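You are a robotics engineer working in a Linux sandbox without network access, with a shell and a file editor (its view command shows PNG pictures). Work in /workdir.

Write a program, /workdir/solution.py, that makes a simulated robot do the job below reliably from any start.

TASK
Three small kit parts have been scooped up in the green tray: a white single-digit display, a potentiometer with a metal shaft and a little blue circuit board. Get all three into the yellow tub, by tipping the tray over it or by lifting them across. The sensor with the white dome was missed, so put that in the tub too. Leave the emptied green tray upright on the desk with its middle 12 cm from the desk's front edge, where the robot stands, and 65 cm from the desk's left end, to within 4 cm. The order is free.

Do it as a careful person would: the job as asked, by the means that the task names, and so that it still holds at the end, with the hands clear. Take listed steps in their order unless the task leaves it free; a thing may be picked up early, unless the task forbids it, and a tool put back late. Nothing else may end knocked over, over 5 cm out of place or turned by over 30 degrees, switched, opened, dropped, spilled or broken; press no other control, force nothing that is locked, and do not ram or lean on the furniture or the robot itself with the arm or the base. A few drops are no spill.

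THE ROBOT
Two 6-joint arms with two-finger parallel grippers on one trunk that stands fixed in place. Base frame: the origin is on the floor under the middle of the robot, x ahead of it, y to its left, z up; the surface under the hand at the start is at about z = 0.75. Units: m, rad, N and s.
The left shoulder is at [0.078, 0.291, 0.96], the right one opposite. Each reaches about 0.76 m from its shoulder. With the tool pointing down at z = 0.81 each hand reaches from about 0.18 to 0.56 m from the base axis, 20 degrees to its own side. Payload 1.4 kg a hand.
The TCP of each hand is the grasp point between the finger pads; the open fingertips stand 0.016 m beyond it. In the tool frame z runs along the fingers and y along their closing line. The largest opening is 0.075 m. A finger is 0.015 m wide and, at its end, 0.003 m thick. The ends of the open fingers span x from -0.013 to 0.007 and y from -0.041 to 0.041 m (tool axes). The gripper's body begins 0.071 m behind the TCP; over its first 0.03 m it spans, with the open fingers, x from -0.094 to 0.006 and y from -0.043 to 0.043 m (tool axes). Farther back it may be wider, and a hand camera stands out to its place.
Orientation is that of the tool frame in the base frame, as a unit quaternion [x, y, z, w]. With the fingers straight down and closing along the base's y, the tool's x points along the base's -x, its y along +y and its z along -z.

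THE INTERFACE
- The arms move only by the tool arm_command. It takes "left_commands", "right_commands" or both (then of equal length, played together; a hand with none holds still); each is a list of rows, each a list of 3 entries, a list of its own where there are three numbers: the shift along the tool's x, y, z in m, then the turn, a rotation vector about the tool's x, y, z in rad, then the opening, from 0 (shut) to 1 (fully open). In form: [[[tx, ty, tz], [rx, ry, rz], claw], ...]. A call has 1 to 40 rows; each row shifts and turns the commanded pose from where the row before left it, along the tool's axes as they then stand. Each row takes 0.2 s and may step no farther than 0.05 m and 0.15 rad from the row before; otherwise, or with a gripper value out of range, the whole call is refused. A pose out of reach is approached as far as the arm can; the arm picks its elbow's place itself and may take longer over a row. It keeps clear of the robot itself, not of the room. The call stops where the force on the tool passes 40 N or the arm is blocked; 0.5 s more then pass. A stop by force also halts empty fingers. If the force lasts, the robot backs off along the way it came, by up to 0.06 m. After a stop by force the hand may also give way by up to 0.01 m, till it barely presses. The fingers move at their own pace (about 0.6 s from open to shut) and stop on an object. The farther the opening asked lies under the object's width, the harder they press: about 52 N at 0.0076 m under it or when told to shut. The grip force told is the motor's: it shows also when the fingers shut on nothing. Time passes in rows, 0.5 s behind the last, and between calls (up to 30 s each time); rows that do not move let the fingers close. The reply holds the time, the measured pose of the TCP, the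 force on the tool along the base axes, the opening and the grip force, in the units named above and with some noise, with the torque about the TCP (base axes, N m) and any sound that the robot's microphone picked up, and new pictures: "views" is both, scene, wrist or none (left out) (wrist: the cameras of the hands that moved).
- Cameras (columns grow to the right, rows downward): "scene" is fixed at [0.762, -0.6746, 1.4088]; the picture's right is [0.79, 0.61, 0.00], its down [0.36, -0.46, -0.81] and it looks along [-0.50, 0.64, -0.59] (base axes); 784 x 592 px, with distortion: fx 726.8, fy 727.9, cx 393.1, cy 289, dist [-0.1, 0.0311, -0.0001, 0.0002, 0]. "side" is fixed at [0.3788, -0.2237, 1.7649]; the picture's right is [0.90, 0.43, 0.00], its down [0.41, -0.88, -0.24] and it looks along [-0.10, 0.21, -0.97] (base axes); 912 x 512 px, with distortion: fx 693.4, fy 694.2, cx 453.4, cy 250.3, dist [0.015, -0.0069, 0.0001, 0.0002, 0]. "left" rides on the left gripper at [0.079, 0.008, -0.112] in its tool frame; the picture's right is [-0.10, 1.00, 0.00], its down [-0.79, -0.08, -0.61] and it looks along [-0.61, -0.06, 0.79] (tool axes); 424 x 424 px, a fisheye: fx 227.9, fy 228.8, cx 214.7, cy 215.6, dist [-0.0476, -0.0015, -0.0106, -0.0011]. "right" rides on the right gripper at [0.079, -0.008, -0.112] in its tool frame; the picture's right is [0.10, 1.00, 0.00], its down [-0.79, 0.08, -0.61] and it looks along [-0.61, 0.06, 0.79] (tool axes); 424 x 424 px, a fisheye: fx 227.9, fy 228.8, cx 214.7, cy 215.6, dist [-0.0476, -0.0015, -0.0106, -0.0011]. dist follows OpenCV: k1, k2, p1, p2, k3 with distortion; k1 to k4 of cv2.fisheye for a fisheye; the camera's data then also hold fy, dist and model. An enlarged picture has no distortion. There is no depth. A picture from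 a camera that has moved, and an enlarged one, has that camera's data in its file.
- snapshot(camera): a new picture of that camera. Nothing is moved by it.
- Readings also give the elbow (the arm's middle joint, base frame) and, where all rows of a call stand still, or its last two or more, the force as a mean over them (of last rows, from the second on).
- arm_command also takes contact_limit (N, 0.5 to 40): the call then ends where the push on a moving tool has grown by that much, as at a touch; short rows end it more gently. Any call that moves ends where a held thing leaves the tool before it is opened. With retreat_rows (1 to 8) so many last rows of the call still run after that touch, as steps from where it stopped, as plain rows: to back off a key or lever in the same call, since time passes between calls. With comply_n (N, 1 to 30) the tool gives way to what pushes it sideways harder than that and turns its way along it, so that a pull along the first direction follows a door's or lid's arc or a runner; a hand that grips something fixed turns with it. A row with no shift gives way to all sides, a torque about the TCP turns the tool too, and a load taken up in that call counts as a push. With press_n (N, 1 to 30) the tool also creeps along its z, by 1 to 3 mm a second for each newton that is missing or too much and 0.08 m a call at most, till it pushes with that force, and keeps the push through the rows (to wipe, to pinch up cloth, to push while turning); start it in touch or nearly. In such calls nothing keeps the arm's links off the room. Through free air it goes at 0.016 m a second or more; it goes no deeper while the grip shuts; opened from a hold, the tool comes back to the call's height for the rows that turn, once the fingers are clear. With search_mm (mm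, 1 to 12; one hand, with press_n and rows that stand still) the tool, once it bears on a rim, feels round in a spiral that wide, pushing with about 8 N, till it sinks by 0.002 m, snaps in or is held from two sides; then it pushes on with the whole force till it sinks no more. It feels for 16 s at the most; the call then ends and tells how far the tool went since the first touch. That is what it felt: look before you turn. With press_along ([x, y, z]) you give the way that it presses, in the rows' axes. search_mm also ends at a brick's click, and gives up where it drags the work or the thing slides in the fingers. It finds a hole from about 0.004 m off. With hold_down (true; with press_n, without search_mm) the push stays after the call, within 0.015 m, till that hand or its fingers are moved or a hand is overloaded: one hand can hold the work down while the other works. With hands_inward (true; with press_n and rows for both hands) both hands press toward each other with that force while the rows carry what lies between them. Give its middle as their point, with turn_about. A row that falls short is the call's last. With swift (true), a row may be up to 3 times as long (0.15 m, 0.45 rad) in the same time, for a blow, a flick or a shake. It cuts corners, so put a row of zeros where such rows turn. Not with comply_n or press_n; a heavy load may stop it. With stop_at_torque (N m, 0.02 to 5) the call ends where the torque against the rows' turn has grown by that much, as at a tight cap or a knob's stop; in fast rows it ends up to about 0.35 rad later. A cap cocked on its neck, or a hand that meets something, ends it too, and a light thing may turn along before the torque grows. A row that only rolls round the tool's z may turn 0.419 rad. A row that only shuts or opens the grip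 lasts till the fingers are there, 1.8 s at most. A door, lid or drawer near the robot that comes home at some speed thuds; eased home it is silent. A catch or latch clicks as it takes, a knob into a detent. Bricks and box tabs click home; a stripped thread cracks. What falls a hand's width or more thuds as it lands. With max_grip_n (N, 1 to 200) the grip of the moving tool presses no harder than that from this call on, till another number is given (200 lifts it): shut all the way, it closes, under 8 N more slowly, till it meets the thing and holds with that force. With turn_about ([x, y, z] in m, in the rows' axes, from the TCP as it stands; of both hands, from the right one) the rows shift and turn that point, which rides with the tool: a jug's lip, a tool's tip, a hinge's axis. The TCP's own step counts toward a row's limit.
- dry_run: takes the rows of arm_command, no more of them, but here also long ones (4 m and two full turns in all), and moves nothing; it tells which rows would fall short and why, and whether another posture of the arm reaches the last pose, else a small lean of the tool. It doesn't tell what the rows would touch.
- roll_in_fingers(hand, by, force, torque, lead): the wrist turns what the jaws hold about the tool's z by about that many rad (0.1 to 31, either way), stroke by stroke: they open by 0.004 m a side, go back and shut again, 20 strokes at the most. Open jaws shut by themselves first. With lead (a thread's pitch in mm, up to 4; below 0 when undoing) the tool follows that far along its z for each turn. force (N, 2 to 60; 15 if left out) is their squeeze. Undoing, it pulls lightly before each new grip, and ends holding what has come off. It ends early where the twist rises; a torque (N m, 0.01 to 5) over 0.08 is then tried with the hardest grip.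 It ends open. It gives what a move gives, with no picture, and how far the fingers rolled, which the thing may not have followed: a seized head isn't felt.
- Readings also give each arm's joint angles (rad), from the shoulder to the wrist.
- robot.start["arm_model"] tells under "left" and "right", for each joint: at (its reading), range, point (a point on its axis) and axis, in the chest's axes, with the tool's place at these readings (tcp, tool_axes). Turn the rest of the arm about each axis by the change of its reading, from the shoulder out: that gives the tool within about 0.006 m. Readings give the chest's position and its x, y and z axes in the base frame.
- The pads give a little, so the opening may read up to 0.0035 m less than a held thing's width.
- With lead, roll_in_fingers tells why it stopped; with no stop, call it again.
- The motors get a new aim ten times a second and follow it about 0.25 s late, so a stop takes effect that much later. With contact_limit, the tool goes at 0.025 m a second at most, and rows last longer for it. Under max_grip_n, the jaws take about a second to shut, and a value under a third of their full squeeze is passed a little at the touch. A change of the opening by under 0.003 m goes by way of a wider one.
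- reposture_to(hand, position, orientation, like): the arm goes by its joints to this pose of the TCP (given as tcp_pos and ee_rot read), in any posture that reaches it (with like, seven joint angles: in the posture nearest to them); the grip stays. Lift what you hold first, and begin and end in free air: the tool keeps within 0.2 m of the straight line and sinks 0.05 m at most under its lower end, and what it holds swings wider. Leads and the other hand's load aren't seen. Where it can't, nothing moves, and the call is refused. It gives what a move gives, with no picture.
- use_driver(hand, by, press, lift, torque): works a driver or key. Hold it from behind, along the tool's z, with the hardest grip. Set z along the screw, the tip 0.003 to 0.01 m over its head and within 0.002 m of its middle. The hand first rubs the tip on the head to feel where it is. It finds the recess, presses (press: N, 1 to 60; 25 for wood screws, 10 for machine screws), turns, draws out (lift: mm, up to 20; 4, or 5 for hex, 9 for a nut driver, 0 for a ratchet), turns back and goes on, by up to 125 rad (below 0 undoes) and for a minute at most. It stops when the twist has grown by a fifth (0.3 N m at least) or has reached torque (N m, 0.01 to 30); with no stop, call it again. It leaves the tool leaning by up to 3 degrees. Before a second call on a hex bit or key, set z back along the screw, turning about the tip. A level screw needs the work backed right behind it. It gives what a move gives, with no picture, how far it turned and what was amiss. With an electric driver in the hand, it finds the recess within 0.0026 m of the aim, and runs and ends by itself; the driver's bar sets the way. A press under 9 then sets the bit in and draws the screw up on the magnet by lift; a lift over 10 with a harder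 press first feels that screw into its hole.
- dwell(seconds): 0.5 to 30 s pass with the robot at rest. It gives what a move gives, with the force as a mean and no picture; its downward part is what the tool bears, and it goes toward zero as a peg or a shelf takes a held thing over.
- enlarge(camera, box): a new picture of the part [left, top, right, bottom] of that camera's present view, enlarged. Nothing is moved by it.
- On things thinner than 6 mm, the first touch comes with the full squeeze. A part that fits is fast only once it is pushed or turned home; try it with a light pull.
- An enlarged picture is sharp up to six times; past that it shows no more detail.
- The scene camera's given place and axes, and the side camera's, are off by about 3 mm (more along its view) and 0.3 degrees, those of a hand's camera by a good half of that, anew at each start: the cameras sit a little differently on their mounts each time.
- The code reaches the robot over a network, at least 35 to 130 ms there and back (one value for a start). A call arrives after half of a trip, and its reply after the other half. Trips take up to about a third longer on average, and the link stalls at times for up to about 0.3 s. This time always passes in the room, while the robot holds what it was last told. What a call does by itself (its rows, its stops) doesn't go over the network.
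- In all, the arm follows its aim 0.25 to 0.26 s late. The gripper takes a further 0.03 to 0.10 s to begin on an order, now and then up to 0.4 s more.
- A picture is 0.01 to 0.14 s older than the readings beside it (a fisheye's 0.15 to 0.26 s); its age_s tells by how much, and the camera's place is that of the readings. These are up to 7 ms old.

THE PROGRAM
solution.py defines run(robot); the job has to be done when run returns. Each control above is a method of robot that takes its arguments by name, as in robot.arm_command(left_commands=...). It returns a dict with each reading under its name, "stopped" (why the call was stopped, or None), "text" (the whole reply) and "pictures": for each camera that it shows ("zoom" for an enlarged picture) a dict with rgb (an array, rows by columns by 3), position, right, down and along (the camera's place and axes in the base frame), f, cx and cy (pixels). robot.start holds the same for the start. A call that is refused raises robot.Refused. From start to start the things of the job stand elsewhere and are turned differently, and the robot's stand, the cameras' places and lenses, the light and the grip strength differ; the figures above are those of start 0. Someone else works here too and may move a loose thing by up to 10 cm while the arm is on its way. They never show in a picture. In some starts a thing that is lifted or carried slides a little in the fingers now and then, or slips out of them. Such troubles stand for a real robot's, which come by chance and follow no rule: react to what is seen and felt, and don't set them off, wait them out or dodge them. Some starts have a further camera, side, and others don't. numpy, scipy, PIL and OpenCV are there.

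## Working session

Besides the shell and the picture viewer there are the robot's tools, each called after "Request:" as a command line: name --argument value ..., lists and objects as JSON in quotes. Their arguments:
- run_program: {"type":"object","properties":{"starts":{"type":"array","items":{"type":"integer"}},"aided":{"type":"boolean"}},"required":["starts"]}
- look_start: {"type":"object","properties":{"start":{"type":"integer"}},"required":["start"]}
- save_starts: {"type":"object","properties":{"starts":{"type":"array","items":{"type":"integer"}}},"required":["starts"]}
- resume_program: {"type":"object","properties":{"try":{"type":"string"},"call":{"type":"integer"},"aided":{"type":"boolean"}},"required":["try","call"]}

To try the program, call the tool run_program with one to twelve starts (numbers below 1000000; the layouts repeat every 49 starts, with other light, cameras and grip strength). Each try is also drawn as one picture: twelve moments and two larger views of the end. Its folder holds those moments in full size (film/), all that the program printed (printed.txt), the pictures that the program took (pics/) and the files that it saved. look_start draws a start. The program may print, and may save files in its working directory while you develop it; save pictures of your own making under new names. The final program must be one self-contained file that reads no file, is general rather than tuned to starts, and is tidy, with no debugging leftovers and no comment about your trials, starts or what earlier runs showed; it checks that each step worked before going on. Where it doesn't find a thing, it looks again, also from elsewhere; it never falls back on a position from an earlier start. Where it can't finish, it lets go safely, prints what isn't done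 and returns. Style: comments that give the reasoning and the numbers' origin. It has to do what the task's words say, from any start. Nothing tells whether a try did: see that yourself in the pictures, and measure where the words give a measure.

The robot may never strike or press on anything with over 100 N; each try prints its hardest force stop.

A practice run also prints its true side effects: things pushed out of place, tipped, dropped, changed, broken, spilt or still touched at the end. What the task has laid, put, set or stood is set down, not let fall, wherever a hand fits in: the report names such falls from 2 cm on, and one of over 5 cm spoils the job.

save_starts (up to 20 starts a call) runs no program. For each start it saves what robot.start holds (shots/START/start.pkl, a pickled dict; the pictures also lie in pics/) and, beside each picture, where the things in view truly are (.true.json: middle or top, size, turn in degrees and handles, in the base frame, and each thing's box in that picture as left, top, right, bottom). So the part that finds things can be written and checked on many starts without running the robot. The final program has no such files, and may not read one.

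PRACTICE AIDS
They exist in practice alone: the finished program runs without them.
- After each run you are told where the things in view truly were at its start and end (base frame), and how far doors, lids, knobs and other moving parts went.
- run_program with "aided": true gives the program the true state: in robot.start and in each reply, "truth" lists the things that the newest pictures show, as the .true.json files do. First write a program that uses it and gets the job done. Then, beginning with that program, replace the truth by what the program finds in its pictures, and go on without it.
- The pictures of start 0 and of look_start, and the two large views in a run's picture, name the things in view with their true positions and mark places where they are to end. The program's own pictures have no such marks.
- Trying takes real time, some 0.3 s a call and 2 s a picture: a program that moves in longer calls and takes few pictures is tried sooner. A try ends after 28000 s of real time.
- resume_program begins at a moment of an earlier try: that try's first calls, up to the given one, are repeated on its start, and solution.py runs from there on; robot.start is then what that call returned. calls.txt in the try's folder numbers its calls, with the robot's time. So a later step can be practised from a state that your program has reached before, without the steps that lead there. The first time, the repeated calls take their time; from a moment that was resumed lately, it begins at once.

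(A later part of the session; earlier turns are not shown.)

```bash
cd /workdir; cat src/f_job.py
```

```text
from d_plan import *


# ---------------------------------------------------------------- knowing the room

class Bench:
    """The two arms, and what their pictures and the fixed cameras have shown."""

    def __init__(self, robot):
        self.robot = robot
        self.arms = [Arm(robot, 'left'), Arm(robot, 'right')]
        self.cameras = [name for name in robot.start['pictures'] if name not in ('left', 'right')]
        self.fixed, self.bins, self.ground = {}, {}, Ground()

    def clutter(self, around=None):
        cells = WORKSPACE.at(DESK)
        free = np.zeros(cells.shape[:2], bool)
        for known in self.bins.values():
            free |= known.outside(cells) < 0.008
        if around is not None:
            # A thing that is to be taken stands free by at least a finger's thickness.
            free |= np.linalg.norm((cells - around.middle)[..., :2], axis=-1) < 0.029
        return self.ground.heaps(free)

    def obstacles(self, around=None):
        return [*self.clutter(around), *self.bins.values()]

    def park(self, arm):
        """Beside its own shoulder a hand is clear of the other arm and of the cameras."""
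        bearing = arm.outward * np.radians(50)
        place = arm.chain.base * [1, 1, 0] + 0.25 * heading(bearing) + 0.96 * UP
        at, axes = arm.pose
        if arm.span(at) < 0.22 and at[2] > 0.85:
            # Folded so tightly, the hand would sweep its camera through the shoulder.
            arm.glide(at + 0.08 * heading(arm.bearing(at)) + 0.04 * UP, axes, speed=0.12)
        if np.linalg.norm(at - place) > 0.03:
            travel(arm, self.obstacles(), place, tool_axes(bearing, np.radians(20)))

    def use(self, arm):
        """Give one arm the room, and learn its errors if they are not known yet."""
        for other in self.arms:
            if other is not arm:
                self.park(other)
        if not arm.sightings:
            self.park(arm)
            arm.fingers(arm.FULL_OPENING)
            arm.check_eye()
            for kind in sorted((TUB, TRAY), key=lambda kind: kind not in self.bins):
                self.inspect(arm, kind)
                self.ground.add(arm.look())
        return arm

    def look_from_above(self, arm, point, distance=0.09):
        plan = plan_look(arm, self.obstacles(), point, distance)
        if plan.place is None:
            raise Trouble(f'the {arm.side} hand cannot get over what it is to look at')
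        if arm.opening:
            arm.opening = plan.opening
        travel(arm, self.obstacles(), plan.place, plan.axes)

    def enlarge(self, name, point, radius):
        return take_picture(self.robot, name, self.fixed[name].box_around(point, radius))

    def sweep(self, arm):
        """Whole pictures from a hand that goes over its side of the desk and the middle."""
        for x, y in ((0.28, -0.15), (0.28, 0.15), (0.46, 0.3), (0.46, 0.0)):
            self.look_from_above(arm, np.array([x, arm.outward * y, DESK]), 0.2)
            yield arm.look()

    def vantages(self):
        """Whole pictures from ever more places, each with its camera's name and the means
        to enlarge it."""
        self.survey()
        for name, view in self.fixed.items():
            yield name, view, partial(self.enlarge, name)
        for arm in reversed(self.arms):
            for view in self.sweep(self.use(arm)):
                yield arm.side, view, arm.look

    def survey(self):
        """With the arms out of the way, find tray and tub from the fixed cameras."""
        for arm in self.arms:
            self.park(arm)
        self.fixed = {name: take_picture(self.robot, name) for name in self.cameras}
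        for kind in (TRAY, TUB):
            best = 0.3
            for name, view in self.fixed.items():
                guess = find_bin(view, kind)
                if guess:
                    zoom = self.enlarge(name, guess.middle, kind.length / 2 + 0.04)
                    turn, shift, share = fit_rim(zoom, guess, level=True)
                    if share > best:
                        best, self.bins[kind] = share, Bin(kind, guess.middle + shift, guess.yaw + turn[2])
                if best > 0.7:
                    break

    def search(self, arm, kind):
        """Find a bin that is not where it was, or that the fixed cameras did not show."""
        def views():
            yield arm.look()
            yield from (take_picture(self.robot, name) for name in self.cameras)
            yield from self.sweep(arm)

        found = next(filter(None, (find_bin(view, kind) for view in views())), None)
        if not found:
            raise Trouble(f'the {kind.name} is out of sight')
        self.bins[kind] = found

    def inspect(self, arm, kind):
        """Look closely at a bin, learning both its place and the arm's error. Gives the
        picture, with its camera set exactly to the bin."""
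        for attempt in range(4):
            if attempt or kind not in self.bins:
                self.search(arm, kind)
            known = self.bins[kind]
            self.look_from_above(arm, known.middle)
            view = arm.look(known.middle, kind.length / 2 + 0.04)
            guess = find_bin(view, kind)
            turned, shift, share = fit_rim(view, guess, level=False) if guess else (0, 0, 0)
            if share > 0.5:
                break
        else:
            raise Trouble(f'the {kind.name} was not seen from close by')
        middle, axes = guess.middle + shift, rot(turned) @ guess.axes
        yaw = np.arctan2(axes[1, 0], axes[0, 0])
        twist = wrap(known.yaw - yaw, kind.period)
        # A difference within the arm's likely error is put down to the arm, a larger one
        # to the bin having been moved. Its height and its level rim hold either way.
        slack = 1.0 if arm.sightings else 3.0
        unmoved = (not known.rough and np.linalg.norm(middle - known.middle) < 0.014 * slack
                   and abs(twist) < np.radians(4) * slack)
        true = Bin(kind, known.middle, yaw + twist) if unmoved else Bin(kind, middle, yaw)
        place, tool = arm.pose
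        righting = true.axes @ axes.T
        doubt = np.array([0.008, 0.008, 0.02, 0.004, 0.004, 0.001]) * (1 if share > 0.75 else 3)
        if not unmoved:
            doubt[2:5] = 1.0
        arm.learn(righting, true.middle + righting @ (place - middle) - place, doubt)
        change = arm.pose[1] @ tool.T
        long_side = change @ axes[:, 0]
        found = Bin(kind, arm.pose[0] + change @ (middle - place), np.arctan2(long_side[1], long_side[0]))
        view.move(found.axes @ axes.T, found.middle - middle, middle)
        self.bins[kind] = found
        return view

    def glance(self, arm, kind):
        """Check a bin's place from where the hand is; tells how far it was off."""
        known = self.bins[kind]
        view = arm.look(known.middle, kind.length / 2 + 0.04)
        # The fingers hide part of the rim, so a third of it has to do.
        best = 0.3
        for guess in filter(None, (known, find_bin(view, kind))):
            turned, shift, share = fit_rim(view, guess, level=True)
            if share > best:
                best, self.bins[kind] = share, Bin(kind, guess.middle + shift, guess.yaw + turned[2])
        if self.bins[kind] is known:
            self.search(arm, kind)
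            return np.inf
        found = self.bins[kind]
        return (np.linalg.norm(found.middle - known.middle)
                + kind.length / 2 * abs(wrap(found.yaw - known.yaw, kind.period)))

    def lookout(self, arm, front, expected):
        """A picture from between the tray and where the desk's end is expected. Its camera
        is turned until the tray shows in its known place, so the hand's own tilt drops out."""
        tray = self.bins[TRAY]
        far = front.point + 0.08 * heading(front.inward) + expected * heading(front.inward + np.pi / 2)
        plan = plan_lookout(arm, front, np.array([tray.middle, far]))
        arm.opening = plan.opening
        travel(arm, self.obstacles(), plan.place, plan.axes)
        view = arm.look()
        seen = find_bin(view, TRAY)
        if not seen:
            return None
        turn = np.cross(*unit(np.array([seen.middle, tray.middle]) - view.position))
        view.move(rot(turn), np.zeros(3), view.position)
        return view if np.linalg.norm(turn) < np.radians(3) else None


# ---------------------------------------------------------------- the job

FROM_FRONT, FROM_LEFT, PARTS = 0.12, 0.65, 3
# Shut jaws that read less than this hold none of the small things.
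EMPTY = 0.003
# What a hand has taken: its points in tool axes and the grasp that took it.
Load = namedtuple('Load', 'arm points grasp is_sensor')


class Job(Bench):
    def __init__(self, robot):
        super().__init__(robot)
        self.goal = self.sensor = self.parts = self.carrier = None
        self.load = self.let_go = self.last_touch = None
        self.parts_done, self.sensor_done, self.sensor_touched = 0, False, False
        self.filled, self.spots, self.shun, self.dismissed = 0.0, [], [], []
        self.before = {}
        self.shaken, self.checked, self.tries = False, False, Counter()

    def begin(self):
        self.survey()
        for view in self.fixed.values():
            self.ground.add(view)
        self.before = self.fixed

    # The tray

    def find_goal(self):
        """Measure the tray's goal from the desk's edges; two pictures must agree on the end."""
        arm = self.use(self.arms[0])

        def front_in(views):
            # Chance lines, such as the side of a thing on the desk, are under 0.25 m long.
            edges = [find_front(view, self.bins[TRAY]) for view in views]
            return max((edge for edge in edges if edge.length > 0.3),
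                       key=lambda edge: edge.length, default=None)

        front, goals = front_in(self.fixed.values()), []
        for expected in FROM_LEFT + np.array([0.05, -0.1, 0.2, -0.25, 0.0]):
            square_on = Edge(0.0, np.r_[self.bins[TRAY].middle[:2] - [0.2, 0], DESK], 0.0)
            view = self.lookout(arm, front or square_on, expected)
            front = front or (view and front_in([view]))
            end = view and front and find_end(view, front)
            if not end:
                self.inspect(arm, TRAY)
                continue
            goal = (front.point + FROM_FRONT * heading(front.inward)
                    + (end - FROM_LEFT) * heading(front.inward + np.pi / 2))
            for other in goals:
                if np.linalg.norm(goal - other) < 0.025:
                    self.goal = (goal + other) / 2
                    return
            goals.append(goal)
        raise Trouble("the desk's edges were not seen")

    def tray_off(self):
        return np.linalg.norm((self.bins[TRAY].middle - self.goal)[:2])

    def hover(self, arm, plan, obstacles):
        arm.opening = plan.opening
        travel(arm, obstacles, plan.place + HOVER * UP, plan.axes)

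    def approach(self, arm, plan, back):
        """Come in two stages, so that the hand is in line before it is among things. Tells
        how far short it stayed; over 7 mm, it has met something."""
        arm.glide(plan.place + back, plan.axes)
        arm.settle(plan.place + back, plan.axes, within=0.0015, tries=3)
        arm.glide(plan.place, plan.axes, speed=0.03)
        return arm.settle(plan.place, plan.axes, tries=2)

    def carried(self, plan, before):
        """A plan that has gone along with the tray since it stood as `before`."""
        now = self.bins[TRAY]
        turn = rot(UP * wrap(now.yaw - before.yaw, TRAY.period))
        return plan._replace(place=now.middle + turn @ (plan.place - before.middle), axes=turn @ plan.axes)

    def shift_tray(self):
        """Pinch a wall and carry the tray to its goal, just clear of the desk."""
        def plans(arm):
            return plan_shift(arm, [*self.clutter(), self.bins[TUB]], self.parts or [],
                              self.bins[TRAY], self.goal)

        arm = self.use(min(self.arms, key=lambda arm: plans(arm)[0].cost + 8 * arm.span(self.goal)))
        self.parts = parts_in_tray(self.inspect(arm, TRAY), self.bins[TRAY])
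        pinch, end = plans(arm)
        if pinch.place is None:
            raise Trouble('the tray is out of reach')
        self.hover(arm, pinch, self.obstacles())
        tray = self.bins[TRAY]
        if self.glance(arm, TRAY) > 0.012:
            return
        pinch, tray = self.carried(pinch, tray), self.bins[TRAY]
        if self.approach(arm, pinch, -0.02 * pinch.axes[:, 2]) > 0.007:
            raise Trouble("the fingers did not get over the tray's wall")
        if not 0.0004 < arm.fingers(0.0, max_grip_n=35) < 0.005:
            raise Trouble("the fingers do not hold the tray's wall")
        self.ground.bare |= tray.outside(WORKSPACE.at(DESK)) < 0
        rim = tray.rim()[0][::3]
        load = (np.vstack([rim, rim - 0.016 * UP]) - pinch.place) @ pinch.axes
        arm.glide(pinch.place + 0.008 * UP, pinch.axes, speed=0.03)
        travel(arm, [self.clutter()[1], self.bins[TUB]], end.place + 0.008 * UP, end.axes, load, speed=0.07)
        arm.glide(end.place, end.axes, speed=0.03)
        arm.settle(end.place, end.axes, within=0.003, tries=2)
        turn = end.axes @ pinch.axes.T
        self.bins[TRAY] = Bin(TRAY, end.place + turn @ (tray.middle - pinch.place),
                              tray.yaw + rotvec(turn)[2], rough=True)
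        arm.fingers(pinch.opening)
        arm.glide(end.place + HOVER * UP, end.axes)
        self.parts = parts_in_tray(self.inspect(arm, TRAY), self.bins[TRAY])

    # Taking the small things

    def best_arm(self, thing):
        """The arm that can both take a thing there and set it down in the tub."""
        load = PAD + 0.012 * np.vstack([np.eye(3), -np.eye(3)])

        def cost(arm):
            return (plan_grasp(arm, self.obstacles(thing), thing).cost
                    + plan_release(arm, self.obstacles(), self.bins[TUB], load, 0.034, 0.012).cost
                    + 8 * arm.span(thing.middle))

        return min(self.arms, key=cost)

    def arm_for(self, place):
        """The best arm for a small thing whose shape is not known yet."""
        chart = Chart(place, 0.02, 0.002)
        return self.best_arm(Part(chart, np.linalg.norm(chart.xy - place[:2], axis=-1) < 0.012, DESK + WALL))

    def take_from_tray(self, is_sensor=False):
        self.carrier = self.carrier or self.arm_for(self.bins[TRAY].middle)
        arm = self.use(self.carrier)
        self.parts = parts_in_tray(self.inspect(arm, TRAY), self.bins[TRAY])
        if not self.parts:
            return
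        tray, obstacles = self.bins[TRAY], self.obstacles()
        plan, part = min(((plan_grasp(arm, obstacles + [p for p in self.parts if p is not part],
                                      part, self.shun), part) for part in self.parts),
                         key=lambda option: option[0].cost)
        if plan.place is None:
            self.carrier = None
            raise Trouble('the parts are out of reach')
        self.hover(arm, plan, obstacles)
        if self.glance(arm, TRAY) < 0.012:
            self.pick(arm, self.carried(plan, tray), (part.cloud - plan.place) @ plan.axes, is_sensor)

    def locate_sensor(self):
        """Enlarge the likeliest places of each whole picture until one shows the sensor."""
        for _, view, enlarge in self.vantages():
            for place in sensor_candidates(view, 6):
                zoom = enlarge(place, 0.04)
                sensor = fit_sensor(zoom, place, 0.012)
                if sensor.likeness > 0.52:
                    sensor.middle = zoom.on_plane(zoom.project(sensor.middle), Sensor.STANDING)
                    return sensor
        raise Trouble('the sensor was not found')

    def sight_sensor(self, arm):
        """Measure the sensor from the hand. Its height is known, which sets the arm's."""
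        known = self.sensor
        found = fit_sensor(arm.look(known.middle, 0.04), known.middle, 0.022)
        if found.likeness < 0.4:
            self.sensor = None
            raise Trouble('the sensor is not where it was')
        shift = np.r_[known.middle[:2], Sensor.STANDING] - found.middle
        slack = 0.004 if np.linalg.norm(shift) < 0.02 else 1.0
        place = arm.pose[0]
        arm.learn(np.eye(3), shift, np.array([1, 1, 1, slack, slack, 0.001]))
        found.middle = found.middle + arm.pose[0] - place
        self.sensor = found
        return found

    def take_in_sight(self, arm, sight, is_sensor):
        """Take a thing outside the tray. The arm's error changes with its posture, so
        `sight` measures the thing anew until the hand hovers where it is to grasp."""
        plan = NO_PLAN
        for _ in range(5):
            thing = sight()
            last, obstacles = plan, self.obstacles(thing)
            plan = plan_grasp(arm, obstacles, thing, self.shun, last.axes)
            if plan.place is None:
                raise Trouble('a thing lies out of reach')
            if (last.place is not None and np.linalg.norm(plan.place - last.place) < 0.012
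                    and np.linalg.norm(plan.axes - last.axes) < 0.16):
                break
            self.hover(arm, plan, obstacles)
        self.pick(arm, plan, (thing.cloud - plan.place) @ plan.axes, is_sensor)

    def take_sensor(self):
        self.sensor = self.sensor or self.locate_sensor()
        arm = self.use(self.best_arm(self.sensor))
        self.look_from_above(arm, self.sensor.middle)
        self.take_in_sight(arm, partial(self.sight_sensor, arm), True)

    def sight_stray(self, arm, place):
        """The small thing that lies at a place, on the wood or on the mat."""
        view, chart = arm.look(place, 0.06), Chart(place, 0.05, 0.001)
        region = np.linalg.norm(chart.xy - place[:2], axis=-1) < 0.05
        floor = DESK + 0.002 * (WORKSPACE.read(np.float32(self.ground.bare), place[None])[0] < 0.5)
        for known in self.bins.values():
            region &= known.silhouette(view, chart, floor + 0.006) == 0
        near = [part for part in find_parts(view, chart, floor, region)
                if 1.2e-4 < part.area < 12e-4 and np.linalg.norm(part.middle - place) < 0.025]
        if not near:
            self.dismissed.append(place)
            raise Trouble('what looked like a dropped thing is none')
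        return min(near, key=lambda part: np.linalg.norm(part.middle - place))

    def take_stray(self, is_sensor):
        """Look for a thing that was dropped, nearest first to where it was last held."""
        for name, view, _ in self.vantages():
            places = [place for place in self.ground.newcomers(view, self.before.get(name), self.bins.values())
                      if all(np.linalg.norm(place - other) > 0.02 for other in self.dismissed)
                      and np.linalg.norm((place - self.last_touch)[:2]) < 0.45]
            if places:
                place = min(places, key=lambda place: np.linalg.norm(place - self.last_touch))
                break
        else:
            self.tries[self.fetch_sensor if is_sensor else self.fetch_part] += 3
            raise Trouble('the dropped thing is out of sight')
        arm = self.use(self.arm_for(place))
        self.look_from_above(arm, place)
        if is_sensor:
            upright = fit_sensor(arm.look(place, 0.04), place, 0.022)
            if upright.likeness > 0.52:
                self.sensor = upright
                return
        self.take_in_sight(arm, partial(self.sight_stray, arm, place), is_sensor)

    def fetch_part(self):
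        self.take_stray(False)

    def fetch_sensor(self):
        self.take_from_tray(True)
        if not self.parts:
            self.take_stray(True)
        self.parts = []

    def pick(self, arm, plan, points, is_sensor):
        """Pinch and lift a thing whose points are given in tool axes."""
        self.shun.append(plan.axes[:, 1])
        self.last_touch = plan.place
        if is_sensor:
            self.sensor, self.sensor_touched = None, True
        if self.approach(arm, plan, -0.02 * plan.axes[:, 2]) > 0.007:
            raise Trouble('the fingers met something on their way in')
        if arm.fingers(0.0, max_grip_n=20) < EMPTY:
            raise Trouble('the fingers caught nothing')
        self.load = Load(arm, points[::len(points) // 80 + 1], plan, is_sensor)
        arm.glide(plan.place + CARRY * UP, plan.axes)
        self.hold_on()
        self.shun.clear()

    # Into the tub

    def hold_on(self):
        if self.load.arm.width < EMPTY:
            raise Trouble('the thing has slipped out')

    def deliver(self):
        """Set the load down in the tub, a little higher once other things lie there."""
        arm, points = self.load.arm, self.load.points
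        gap = 0.014 if self.spots else 0.007
        off = np.inf
        for _ in range(5):
            self.hold_on()
            plan = plan_release(arm, self.obstacles(), self.bins[TUB], points, arm.width + 0.009, gap, self.spots)
            if plan.place is None:
                raise Trouble('the tub is out of reach')
            travel(arm, self.obstacles(), plan.place + (CARRY - gap) * UP, plan.axes, points, speed=0.12)
            if off < 0.008:
                break
            off = self.glance(arm, TUB)
        else:
            raise Trouble('the tub does not stay in one place')
        # Things in the tub are up to 25 mm high; what stops the load sooner is the rim.
        if self.approach(arm, plan, (CARRY - 0.012 - gap) * UP) > 0.025:
            raise Trouble("the load met the tub's rim")
        self.hold_on()
        arm.fingers(plan.opening)
        self.load, self.let_go, self.last_touch = None, self.load, plan.place
        self.spots.append(np.r_[(plan.place + plan.axes @ points.mean(0))[:2], self.bins[TUB].middle[2]])
        arm.glide(plan.place + 0.07 * UP, plan.axes)

    def count(self):
        """A thing is in the tub if more of its floor is covered than before."""
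        filled = filling(self.inspect(self.use(self.let_go.arm), TUB), self.bins[TUB])
        if filled > self.filled + 0.8e-4:
            self.sensor_done |= self.let_go.is_sensor
            self.parts_done += not self.let_go.is_sensor
        self.filled, self.let_go = filled, None

    # Keeping order

    def recover(self):
        """After a trouble: keep what is still held, get the hands clear, and look afresh."""
        if self.load and self.load.arm.fingers(0.0) < EMPTY:
            self.load, self.let_go, self.last_touch = None, self.load, self.load.arm.pose[0]
        for arm in self.arms:
            place, axes = arm.pose
            if not (self.load and self.load.arm is arm):
                arm.opening = max(arm.opening, arm.width + 0.008, 0.02)
                if place[2] < DESK + CARRY:
                    arm.fingers(arm.opening)
            if place[2] < DESK + CARRY:
                arm.glide(np.r_[place[:2], DESK + CARRY + 0.015], axes)
        if not self.load:
            self.survey()
        self.shaken = False

    def put_back(self):
        """A load that cannot be delivered is set down where it was taken."""
        arm, points, grasp, _ = self.load
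        travel(arm, self.obstacles(), grasp.place + CARRY * UP, grasp.axes, points, speed=0.12)
        arm.glide(grasp.place + 0.002 * UP, grasp.axes, speed=0.04)
        arm.fingers(arm.width + 0.009)
        self.load = None
        arm.glide(grasp.place + CARRY * UP, grasp.axes)

    def next_step(self):
        """The first step that is needed and has not used up its tries."""
        sensor_astray = not self.sensor_done and self.sensor_touched and not self.sensor
        found_bins = len(self.bins) == 2
        steps = [(self.recover, self.shaken, 40),
                 (self.deliver, self.load, 16),
                 (self.put_back, self.load, 6),
                 (self.count, self.let_go, 16),
                 (self.begin, not self.before, 3),
                 (self.find_goal, self.goal is None, 3),
                 (self.shift_tray, found_bins and self.goal is not None and self.tray_off() > 0.025, 8),
                 (self.take_from_tray, found_bins and self.parts != [], 14),
                 (self.fetch_part, self.last_touch is not None and self.parts == []
                  and self.parts_done < PARTS, 6),
                 (self.fetch_sensor, sensor_astray, 6),
                 (self.take_sensor, found_bins and not self.sensor_done, 6),
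                 (self.survey, not self.checked, 4)]
        if self.load:
            steps = steps[:3]
        return next((step for step, needed, limit in steps if needed and self.tries[step] < limit), None)

    def work(self):
        while step := self.next_step():
            self.tries[step] += 1
            self.checked = step == self.survey
            try:
                step()
            except (Trouble, self.robot.Refused) as trouble:
                print(f'Trouble in {step.__name__}: {trouble}')
                self.shaken = True

    def undone(self):
        placed = self.goal is not None and self.tray_off() < 0.035
        return [text for text, done in (
            (f'only {self.parts_done} of the {PARTS} parts were seen to reach the tub', self.parts_done >= PARTS),
            ('the tray is not known to be empty', self.parts == []),
            ('the sensor was not seen to reach the tub', self.sensor_done),
            ('the tray is not at its place', placed)) if not done]


def run(robot):
    job = Job(robot)
    job.work()
    undone = job.undone()
    print('Not done: ' + '; '.join(undone) if undone else 'Done.')
```

```bash
cd /workdir; cat src/c_bins.py src/c_desk.py
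```

```text
from a_geom import *


# ---------------------------------------------------------------- tray and tub

# Outer sizes. `ridge` weighs red, green and blue so that the lit top of the rim stands
# out both from the shaded walls and from the wood. `period` is the turn that looks alike.
Kind = namedtuple('Kind', 'name length width height colour ridge period')
TRAY = Kind('green tray', 0.130, 0.090, 0.0242, 'green', (-0.7, 1.0, 0.0), np.pi)
TUB = Kind('yellow tub', 0.074, 0.074, 0.050, 'yellow', (0.5, 0.5, -1.0), np.pi / 2)
WALL = 0.002


class Bin:
    """The tray or the tub, standing upright on the desk; `rough` until its rim is fitted."""

    def __init__(self, kind, place, yaw, rough=False):
        self.kind, self.yaw, self.rough = kind, yaw, rough
        self.middle = np.array([place[0], place[1], DESK + kind.height])
        self.axes = rot(UP * yaw)
        self.half = np.array([kind.length, kind.width]) / 2

    def outside(self, points):
        """Level distance from the outer faces of the walls, negative within them."""
        beyond = abs((points - self.middle) @ self.axes[:, :2]) - self.half
        return np.linalg.norm(np.maximum(beyond, 0), axis=-1) + np.minimum(beyond.max(-1), 0)

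    def distance(self, points):
        """Distance from the walls."""
        level = abs(self.outside(points) + WALL / 2) - WALL / 2
        return extruded(level, points[..., 2] - self.middle[2])

    def corners(self, drop=0.0):
        signs = np.array([(1, 1), (-1, 1), (-1, -1), (1, -1)])
        return self.middle + (signs * self.half) @ self.axes[:, :2].T - UP * drop

    def rim(self):
        """Points along the rim's outer edge, short of the round corners, and their normals."""
        points, normals = [], []
        corners = self.corners()
        for first, second in zip(corners, np.roll(corners, -1, 0)):
            length = np.linalg.norm(second - first)
            along = (second - first) / length
            steps = np.arange(0.008, length - 0.0079, 0.003)
            points.append(first + steps[:, None] * along)
            normals.append(np.tile(np.cross(along, UP), (len(steps), 1)))
        return np.vstack(points), np.vstack(normals)

    def silhouette(self, view, chart, z):
        """The cells that the bin takes up in a view that is laid out at height z."""
        rays = np.vstack([self.corners(), self.corners(self.kind.height)]) - view.position
        cells = chart.index(view.position + rays * (z - view.position[2]) / rays[:, 2:])[:, ::-1]
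        mask = np.zeros(chart.xy.shape[:2], np.uint8)
        cv2.fillConvexPoly(mask, cv2.convexHull(np.int32(cells * 16)), 1, shift=4)
        return mask


def extruded(level, above):
    """Distance from an upright solid, given that from its outline and that over its top."""
    return (np.hypot(np.maximum(level, 0), np.maximum(above, 0))
            + np.minimum(np.maximum(level, above), 0))


def find_bin(view, kind):
    """The place where a patch of the bin's colour has the bin's outline, or None."""
    top = DESK + kind.height
    if view.position[2] < top + 0.03:
        return None
    colour = getattr(view.colours, kind.colour).astype(np.float32)
    # Wood speaks against the bin; other colours may be contents, a label or a finger.
    votes = colour - 0.9 * view.colours.wood - 0.1 * (1 - colour)
    spread = cv2.blur(view.sample(colour, WORKSPACE.at(top)),
                      (int(kind.width / WORKSPACE.cell),) * 2)
    best_score, best = 0.4, None
    for share, place in WORKSPACE.peaks(spread, 0.05, 3):
        if share < 0.3:
            break
        chart = Chart(place, 0.14, 0.0015)
        plan, coloured = (view.sample(image, chart.at(top)) for image in (votes, colour))
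        for yaw in np.arange(0, kind.period, np.radians(3)):
            shape = Bin(kind, place, yaw).silhouette(view, chart, top)
            ring = cv2.dilate(shape, chart.disc(0.012)) - shape
            scores = (cv2.filter2D(plan, -1, np.float32(shape), borderType=0)
                      - cv2.filter2D(coloured, -1, np.float32(ring), borderType=0)) / shape.sum()
            if scores.max() > best_score:
                best_score = scores.max()
                best = Bin(kind, chart.xy[np.unravel_index(scores.argmax(), scores.shape)], yaw, True)
    return best


def fit_rim(view, guess, level):
    """Fit the rim to the picture's ridges. Gives the turn about its middle, the shift and
    the share of the rim that was found. `level` is for a camera whose tilt is known."""
    ridge = ndimage.gaussian_filter(view.rgb @ np.float32(guess.kind.ridge), 0.7)
    points, normals = guess.rim()
    arms, ends = points - guess.middle, abs(normals @ guess.axes[:, 0]) > 0.5
    leeway = np.array([0.01, 0.01, 0.1, 0.02, 0.02, 0.0005] if level
                      else [0.1, 0.1, 0.1, 0.02, 0.02, 0.02])

    def moved(motion, offsets):
        return guess.middle + motion[3:] + offsets @ rot(motion[:3]).T

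    def refine(motion, reach):
        across = np.linspace(-reach, reach, 61)

        def step_at(depth):
            inner, outer = (view.sample(ridge, moved(motion, arms[:, None] + normals[:, None]
                                                     * (across[:, None] - depth + side)), np.nan)
                            for side in (-0.0004, 0.0004))
            return inner - outer

        # The rim's top is a stripe that is brighter than what lies on either side of it.
        # Where the outer wall is turned away, its edge against the desk is plainer still.
        rise, fall = step_at(0.0), -step_at(WALL)
        skyline = dot(view.position - moved(motion, arms), normals) < 0.003
        strength = np.nan_to_num(np.minimum(rise, fall) + 0.3 * (rise + fall)
                                 + skyline[:, None] * np.maximum(rise, 0))
        peak = strength.argmax(1)
        found = (strength.max(1) > 2) & (peak > 0) & (peak < len(across) - 1)
        if found.sum() < 20:
            return motion, 0.0
        on_rim = arms[found] + normals[found] * across[peak[found], None]
        seen = view.project(moved(motion, on_rim))
        along = view.project(moved(motion, on_rim + 0.001 * np.cross(normals[found], UP))) - seen
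        square = along[:, ::-1] * [1, -1] / (np.linalg.norm(along, axis=1, keepdims=True) + 1e-9)
        pixel = np.linalg.norm(guess.middle - view.position) / view.focal[0]

        def misfit(trial):
            off = dot(view.project(moved(trial, arms[found])) - seen, square) * pixel
            return np.r_[off, 0.0001 * trial / leeway]

        fit = least_squares(misfit, motion, loss='cauchy', f_scale=max(0.0001, reach / 15),
                            x_scale=leeway, max_nfev=6)
        # Two parallel sides alone would leave the bin free to slide along them.
        fitting = np.flatnonzero(found)[abs(fit.fun[:-6]) < 0.00025]
        return fit.x, min(sides[fitting].sum() / sides.sum() for sides in (ends, ~ends))

    tilts = [(0, 0)] if level else [(0, 0), (1, 0), (-1, 0), (0, 1), (0, -1)]
    best_motion, best_share = np.zeros(6), 0.0
    for tilt in tilts:
        motion = np.r_[0.08 * np.array(tilt), np.zeros(4)]
        for reach in (0.010, 0.006, 0.003, 0.0015, 0.001):
            motion, share = refine(motion, reach)
        if share > best_share:
            best_motion, best_share = motion, share
        if share > 0.8:
            break
    return best_motion[:3], best_motion[3:], best_share
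from c_bins import *


# ---------------------------------------------------------------- the desk and what lies on it

def robot_distance(points):
    """Distance from the beam across the robot's front and from the shoulders on it."""
    beyond = abs(points - [0.05, 0.0, 0.83]) - [0.12, 0.425, 0.03]
    beam = np.linalg.norm(np.maximum(beyond, 0), axis=-1) + np.minimum(beyond.max(-1), 0)
    level = np.hypot(points[..., 0] - 0.06, abs(points[..., 1]) - 0.3) - 0.045
    return np.minimum(beam, extruded(level, points[..., 2] - 1.12))


class Heap:
    """Things known by the cells that they cover and a height that they stay under."""

    def __init__(self, chart, covered, top):
        self.chart, self.top = chart, top
        self.level = np.clip(chart.depth(~covered) - chart.depth(covered), -1, 1)

    def distance(self, points):
        return extruded(self.chart.read(self.level, points, 1.0), points[..., 2] - self.top)


class Part(Heap):
    """A small loose thing, known by its outline. None is higher than 17 mm."""

    def __init__(self, chart, covered, floor):
        super().__init__(chart, covered, floor + 0.017)
        self.floor, self.area = floor, covered.sum() * chart.cell ** 2
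        self.middle = self.core = chart.at(floor + 0.006)[covered].mean(0)
        edge = covered & ~chart.grow(covered, -chart.cell)
        self.cloud = np.vstack([chart.at(floor + z)[edge] for z in (0.004, 0.008, 0.012)])


def find_parts(view, chart, floor, region):
    """Small things that stand out from the plain surface that fills most of a region."""
    points = chart.at(floor + 0.006)
    region = region & view.shows(points)
    if region.sum() < 100:
        return []
    colours = view.colours
    plans = [view.sample(image, points) for image in (colours.red, colours.blue, colours.shade)]
    usual = [np.median(plan[region]) for plan in plans]
    red, blue, shade = (plan - middle for plan, middle in zip(plans, usual))
    tint = unit(np.array(usual[:2]))
    # Shade makes a surface darker and its tint deeper, so that is no sign of a thing. A
    # paler tint, another tint or more light are; the limits lie just past what stains show.
    odd = region & ((red * tint[0] + blue * tint[1] < -0.18)
                    | (abs(red * tint[1] - blue * tint[0]) > 0.32) | (shade > 0.33))
    odd = ndimage.binary_fill_holes(chart.grow(chart.grow(odd, 0.002), -0.002))
    # Things that touch are told apart by their thick middles; pins and shafts are thin.
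    groups = ndimage.label(odd)[0]
    depth = cv2.GaussianBlur(chart.depth(odd), (0, 0), 1.0)
    cores = [core for core in chart.peaks(depth, 0.018, 8) if core[0] > 0.0025]
    if not cores:
        return []
    remoteness = [np.where(groups == groups[tuple(np.int32(chart.index(place).round()))],
                           np.linalg.norm(chart.xy - place, axis=-1) - radius, 1.0)
                  for radius, place in cores]
    nearest, claimed = np.argmin(remoteness, 0), np.min(remoteness, 0) < 0.02
    return [Part(chart, claimed & (nearest == index), floor) for index in range(len(cores))]


def open_floor(view, container):
    """A chart round a bin, and the cells of its floor that no wall hides."""
    chart = Chart(container.middle, 0.09, 0.001)
    points = chart.at(DESK + WALL + 0.006)
    mouth = view.on_plane(view.project(points), container.middle[2])
    return chart, np.maximum(container.outside(points), container.outside(mouth) + 0.001) < -WALL


def parts_in_tray(view, tray):
    chart, region = open_floor(view, tray)
    return find_parts(view, chart, DESK + WALL, region)


def filling(view, tub):
    """How much (m^2) of the tub's floor is covered."""
    chart, region = open_floor(view, tub)
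    points = chart.at(DESK + WALL + 0.006)
    covered = view.sample(np.float32(view.colours.yellow), points) < 0.5
    return np.sum(covered & region & view.shows(points)) * chart.cell ** 2


class Ground:
    """Where pictures have shown bare desk, and where the one high thing near the work, a
    whitish kit box. All else is taken for the mat and the flat packs that lie on it."""

    PACKS, BOX = DESK + 0.013, DESK + 0.039

    def __init__(self):
        self.bare = np.zeros(WORKSPACE.xy.shape[:2], bool)
        self.box = self.bare.copy()

    def add(self, view):
        colours, grow = view.colours, WORKSPACE.grow
        wood = np.float32(colours.wood | colours.green | colours.yellow)
        bare = (view.sample(wood, WORKSPACE.at(DESK)) > 0.5) & view.shows(WORKSPACE.at(DESK))
        self.bare |= grow(grow(bare, -0.015), 0.015)
        # What is white both at the box's foot and at its rim is the box, not its shadow.
        bright = colours.light > 1.45 * np.median(colours.light[colours.wood])
        white = np.float32(ndimage.binary_fill_holes(colours.grey & bright))
        box = np.all([view.sample(white, WORKSPACE.at(z)) > 0.5 for z in (DESK, self.BOX)], 0)
        self.box |= box & grow(grow(box, -0.03), 0.036)

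    def newcomers(self, view, before, bins):
        """Places of small things that lie on what was bare wood, or that an earlier picture
        from the same camera did not show."""
        points, grow, now = WORKSPACE.at(DESK + 0.008), WORKSPACE.grow, view.colours
        odd = grow(self.bare, -0.012) & (view.sample(np.float32(now.wood), points) < 0.5)
        if before:
            changes = [ndimage.gaussian_filter(getattr(now, name) - getattr(before.colours, name), 1.0)
                       for name in ('red', 'blue', 'shade')]
            odd |= view.sample(np.linalg.norm(changes, axis=0), points) > 0.3
        odd &= in_plain_sight(view, WORKSPACE.at(DESK))
        for known in bins:
            odd &= ~grow(known.silhouette(view, WORKSPACE, DESK + 0.008), 0.004)
        groups, count = ndimage.label(grow(grow(grow(odd, 0.003), -0.006), 0.003))
        # The things cover 2 to 8 cm^2, and look up to three times as large from aslant.
        return [points[groups == index].mean(0) for index in range(1, count + 1)
                if 1e-4 < np.sum(groups == index) * WORKSPACE.cell ** 2 < 25e-4]

    def heaps(self, free):
        """The obstacles, but for the cells known to be free."""
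        grow = WORKSPACE.grow
        covered = grow(grow(~self.bare & ~free, -0.009), 0.009)
        return [Heap(WORKSPACE, covered, self.PACKS),
                Heap(WORKSPACE, grow(self.box & ~self.bare, 0.003) & ~free, self.BOX)]


# The desk's front edge: the heading that leads from it onto the desk, a point on it, and
# the length (m) over which it showed.
Edge = namedtuple('Edge', 'inward point length')


def tints(view, near):
    """How much redder and how much deeper each pixel is than the wood round a place."""
    colours = view.colours
    red, blue = (ndimage.gaussian_filter(image, 1.0) for image in (colours.red, colours.blue))
    around = Chart(near, 0.15, 0.004).at(DESK)
    around = around[view.sample(np.float32(colours.wood), around) > 0.9]
    if len(around) < 50:
        return np.zeros_like(red), np.zeros_like(red)
    usual = np.median([view.sample(red, around), view.sample(blue, around)], 1)
    tint = unit(usual)
    return blue * tint[0] - red * tint[1], (red - usual[0]) * tint[0] + (blue - usual[1]) * tint[1]


def in_plain_sight(view, points):
    """Whether points on the desk's level are hidden neither by the hand nor by the beam."""
    to_eye = (view.position - points) / (view.position[2] - DESK)
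    return view.shows(points) & np.all([robot_distance(points + rise * to_eye) > 0.012
                                        for rise in (0.05, 0.08, 0.11)], 0)


def drop(profile, band):
    """By how much the mean over a band falls at each place along the first axis."""
    return ndimage.correlate1d(profile, np.repeat([1, 0, -1], [band, 1, band]) / band, 0)


def find_front(view, tray):
    """The straight line between tray and robot that best parts the desk from all else."""
    redder, deeper = tints(view, tray.middle)
    # Floor and walls are yellower than the desk by 0.06 to 0.1, and the robot is far paler.
    desk = np.clip((redder + 0.07) / 0.06, 0, 1) * np.clip((deeper + 0.25) / 0.1, 0, 1)
    back, along = np.arange(0.02, 0.6, 0.003)[:, None], np.arange(-0.6, 0.6, 0.012)[:, None]

    def edge(inward):
        feet = np.r_[tray.middle[:2], DESK] - back * heading(inward)
        points = feet[:, None] + along * heading(inward + np.pi / 2)
        seen = ndimage.minimum_filter1d(in_plain_sight(view, points), 17, 0, mode='constant')
        lengths = 0.012 * (drop(view.sample(desk, points), 8) * seen).sum(1)
        return Edge(inward, feet[lengths.argmax()], lengths.max())

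    rough = max(map(edge, degrees(-72, 72, 4)), key=lambda one: one.length)
    return max(map(edge, rough.inward + degrees(-3, 3, 0.5)), key=lambda one: one.length)


def find_end(view, front):
    """How far left of the front edge's point the desk ends, or None. The wood's colour
    drifts with the light, so the end is the first sudden change along the bare front strip."""
    left = np.arange(0.15, 1.2, 0.003)
    points = (front.point + left[:, None, None] * heading(front.inward + np.pi / 2)
              + np.arange(0.02, 0.19, 0.005)[:, None] * heading(front.inward))
    redder, deeper = tints(view, front.point + 0.15 * heading(front.inward))
    # Beyond the end all is yellower, paler and lighter; together that makes 5 or more.
    wooden = view.sample(redder / 0.02 + deeper / 0.05 - view.colours.shade / 0.08, points)
    hiding = ndimage.binary_dilation(view.colours.green | view.colours.yellow | (view.hand > 0), iterations=4)
    seen = in_plain_sight(view, points) & (view.sample(np.float32(hiding), points) < 0.5)
    seen &= seen.sum(1, keepdims=True) >= 10
    falls = np.nan_to_num(drop(np.ma.median(np.ma.array(wooden, mask=~seen), 1).filled(np.nan), 6))
    ends = left[(falls > 3) & (falls == ndimage.maximum_filter1d(falls, 11))]
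    return ends[0] if len(ends) else None
```

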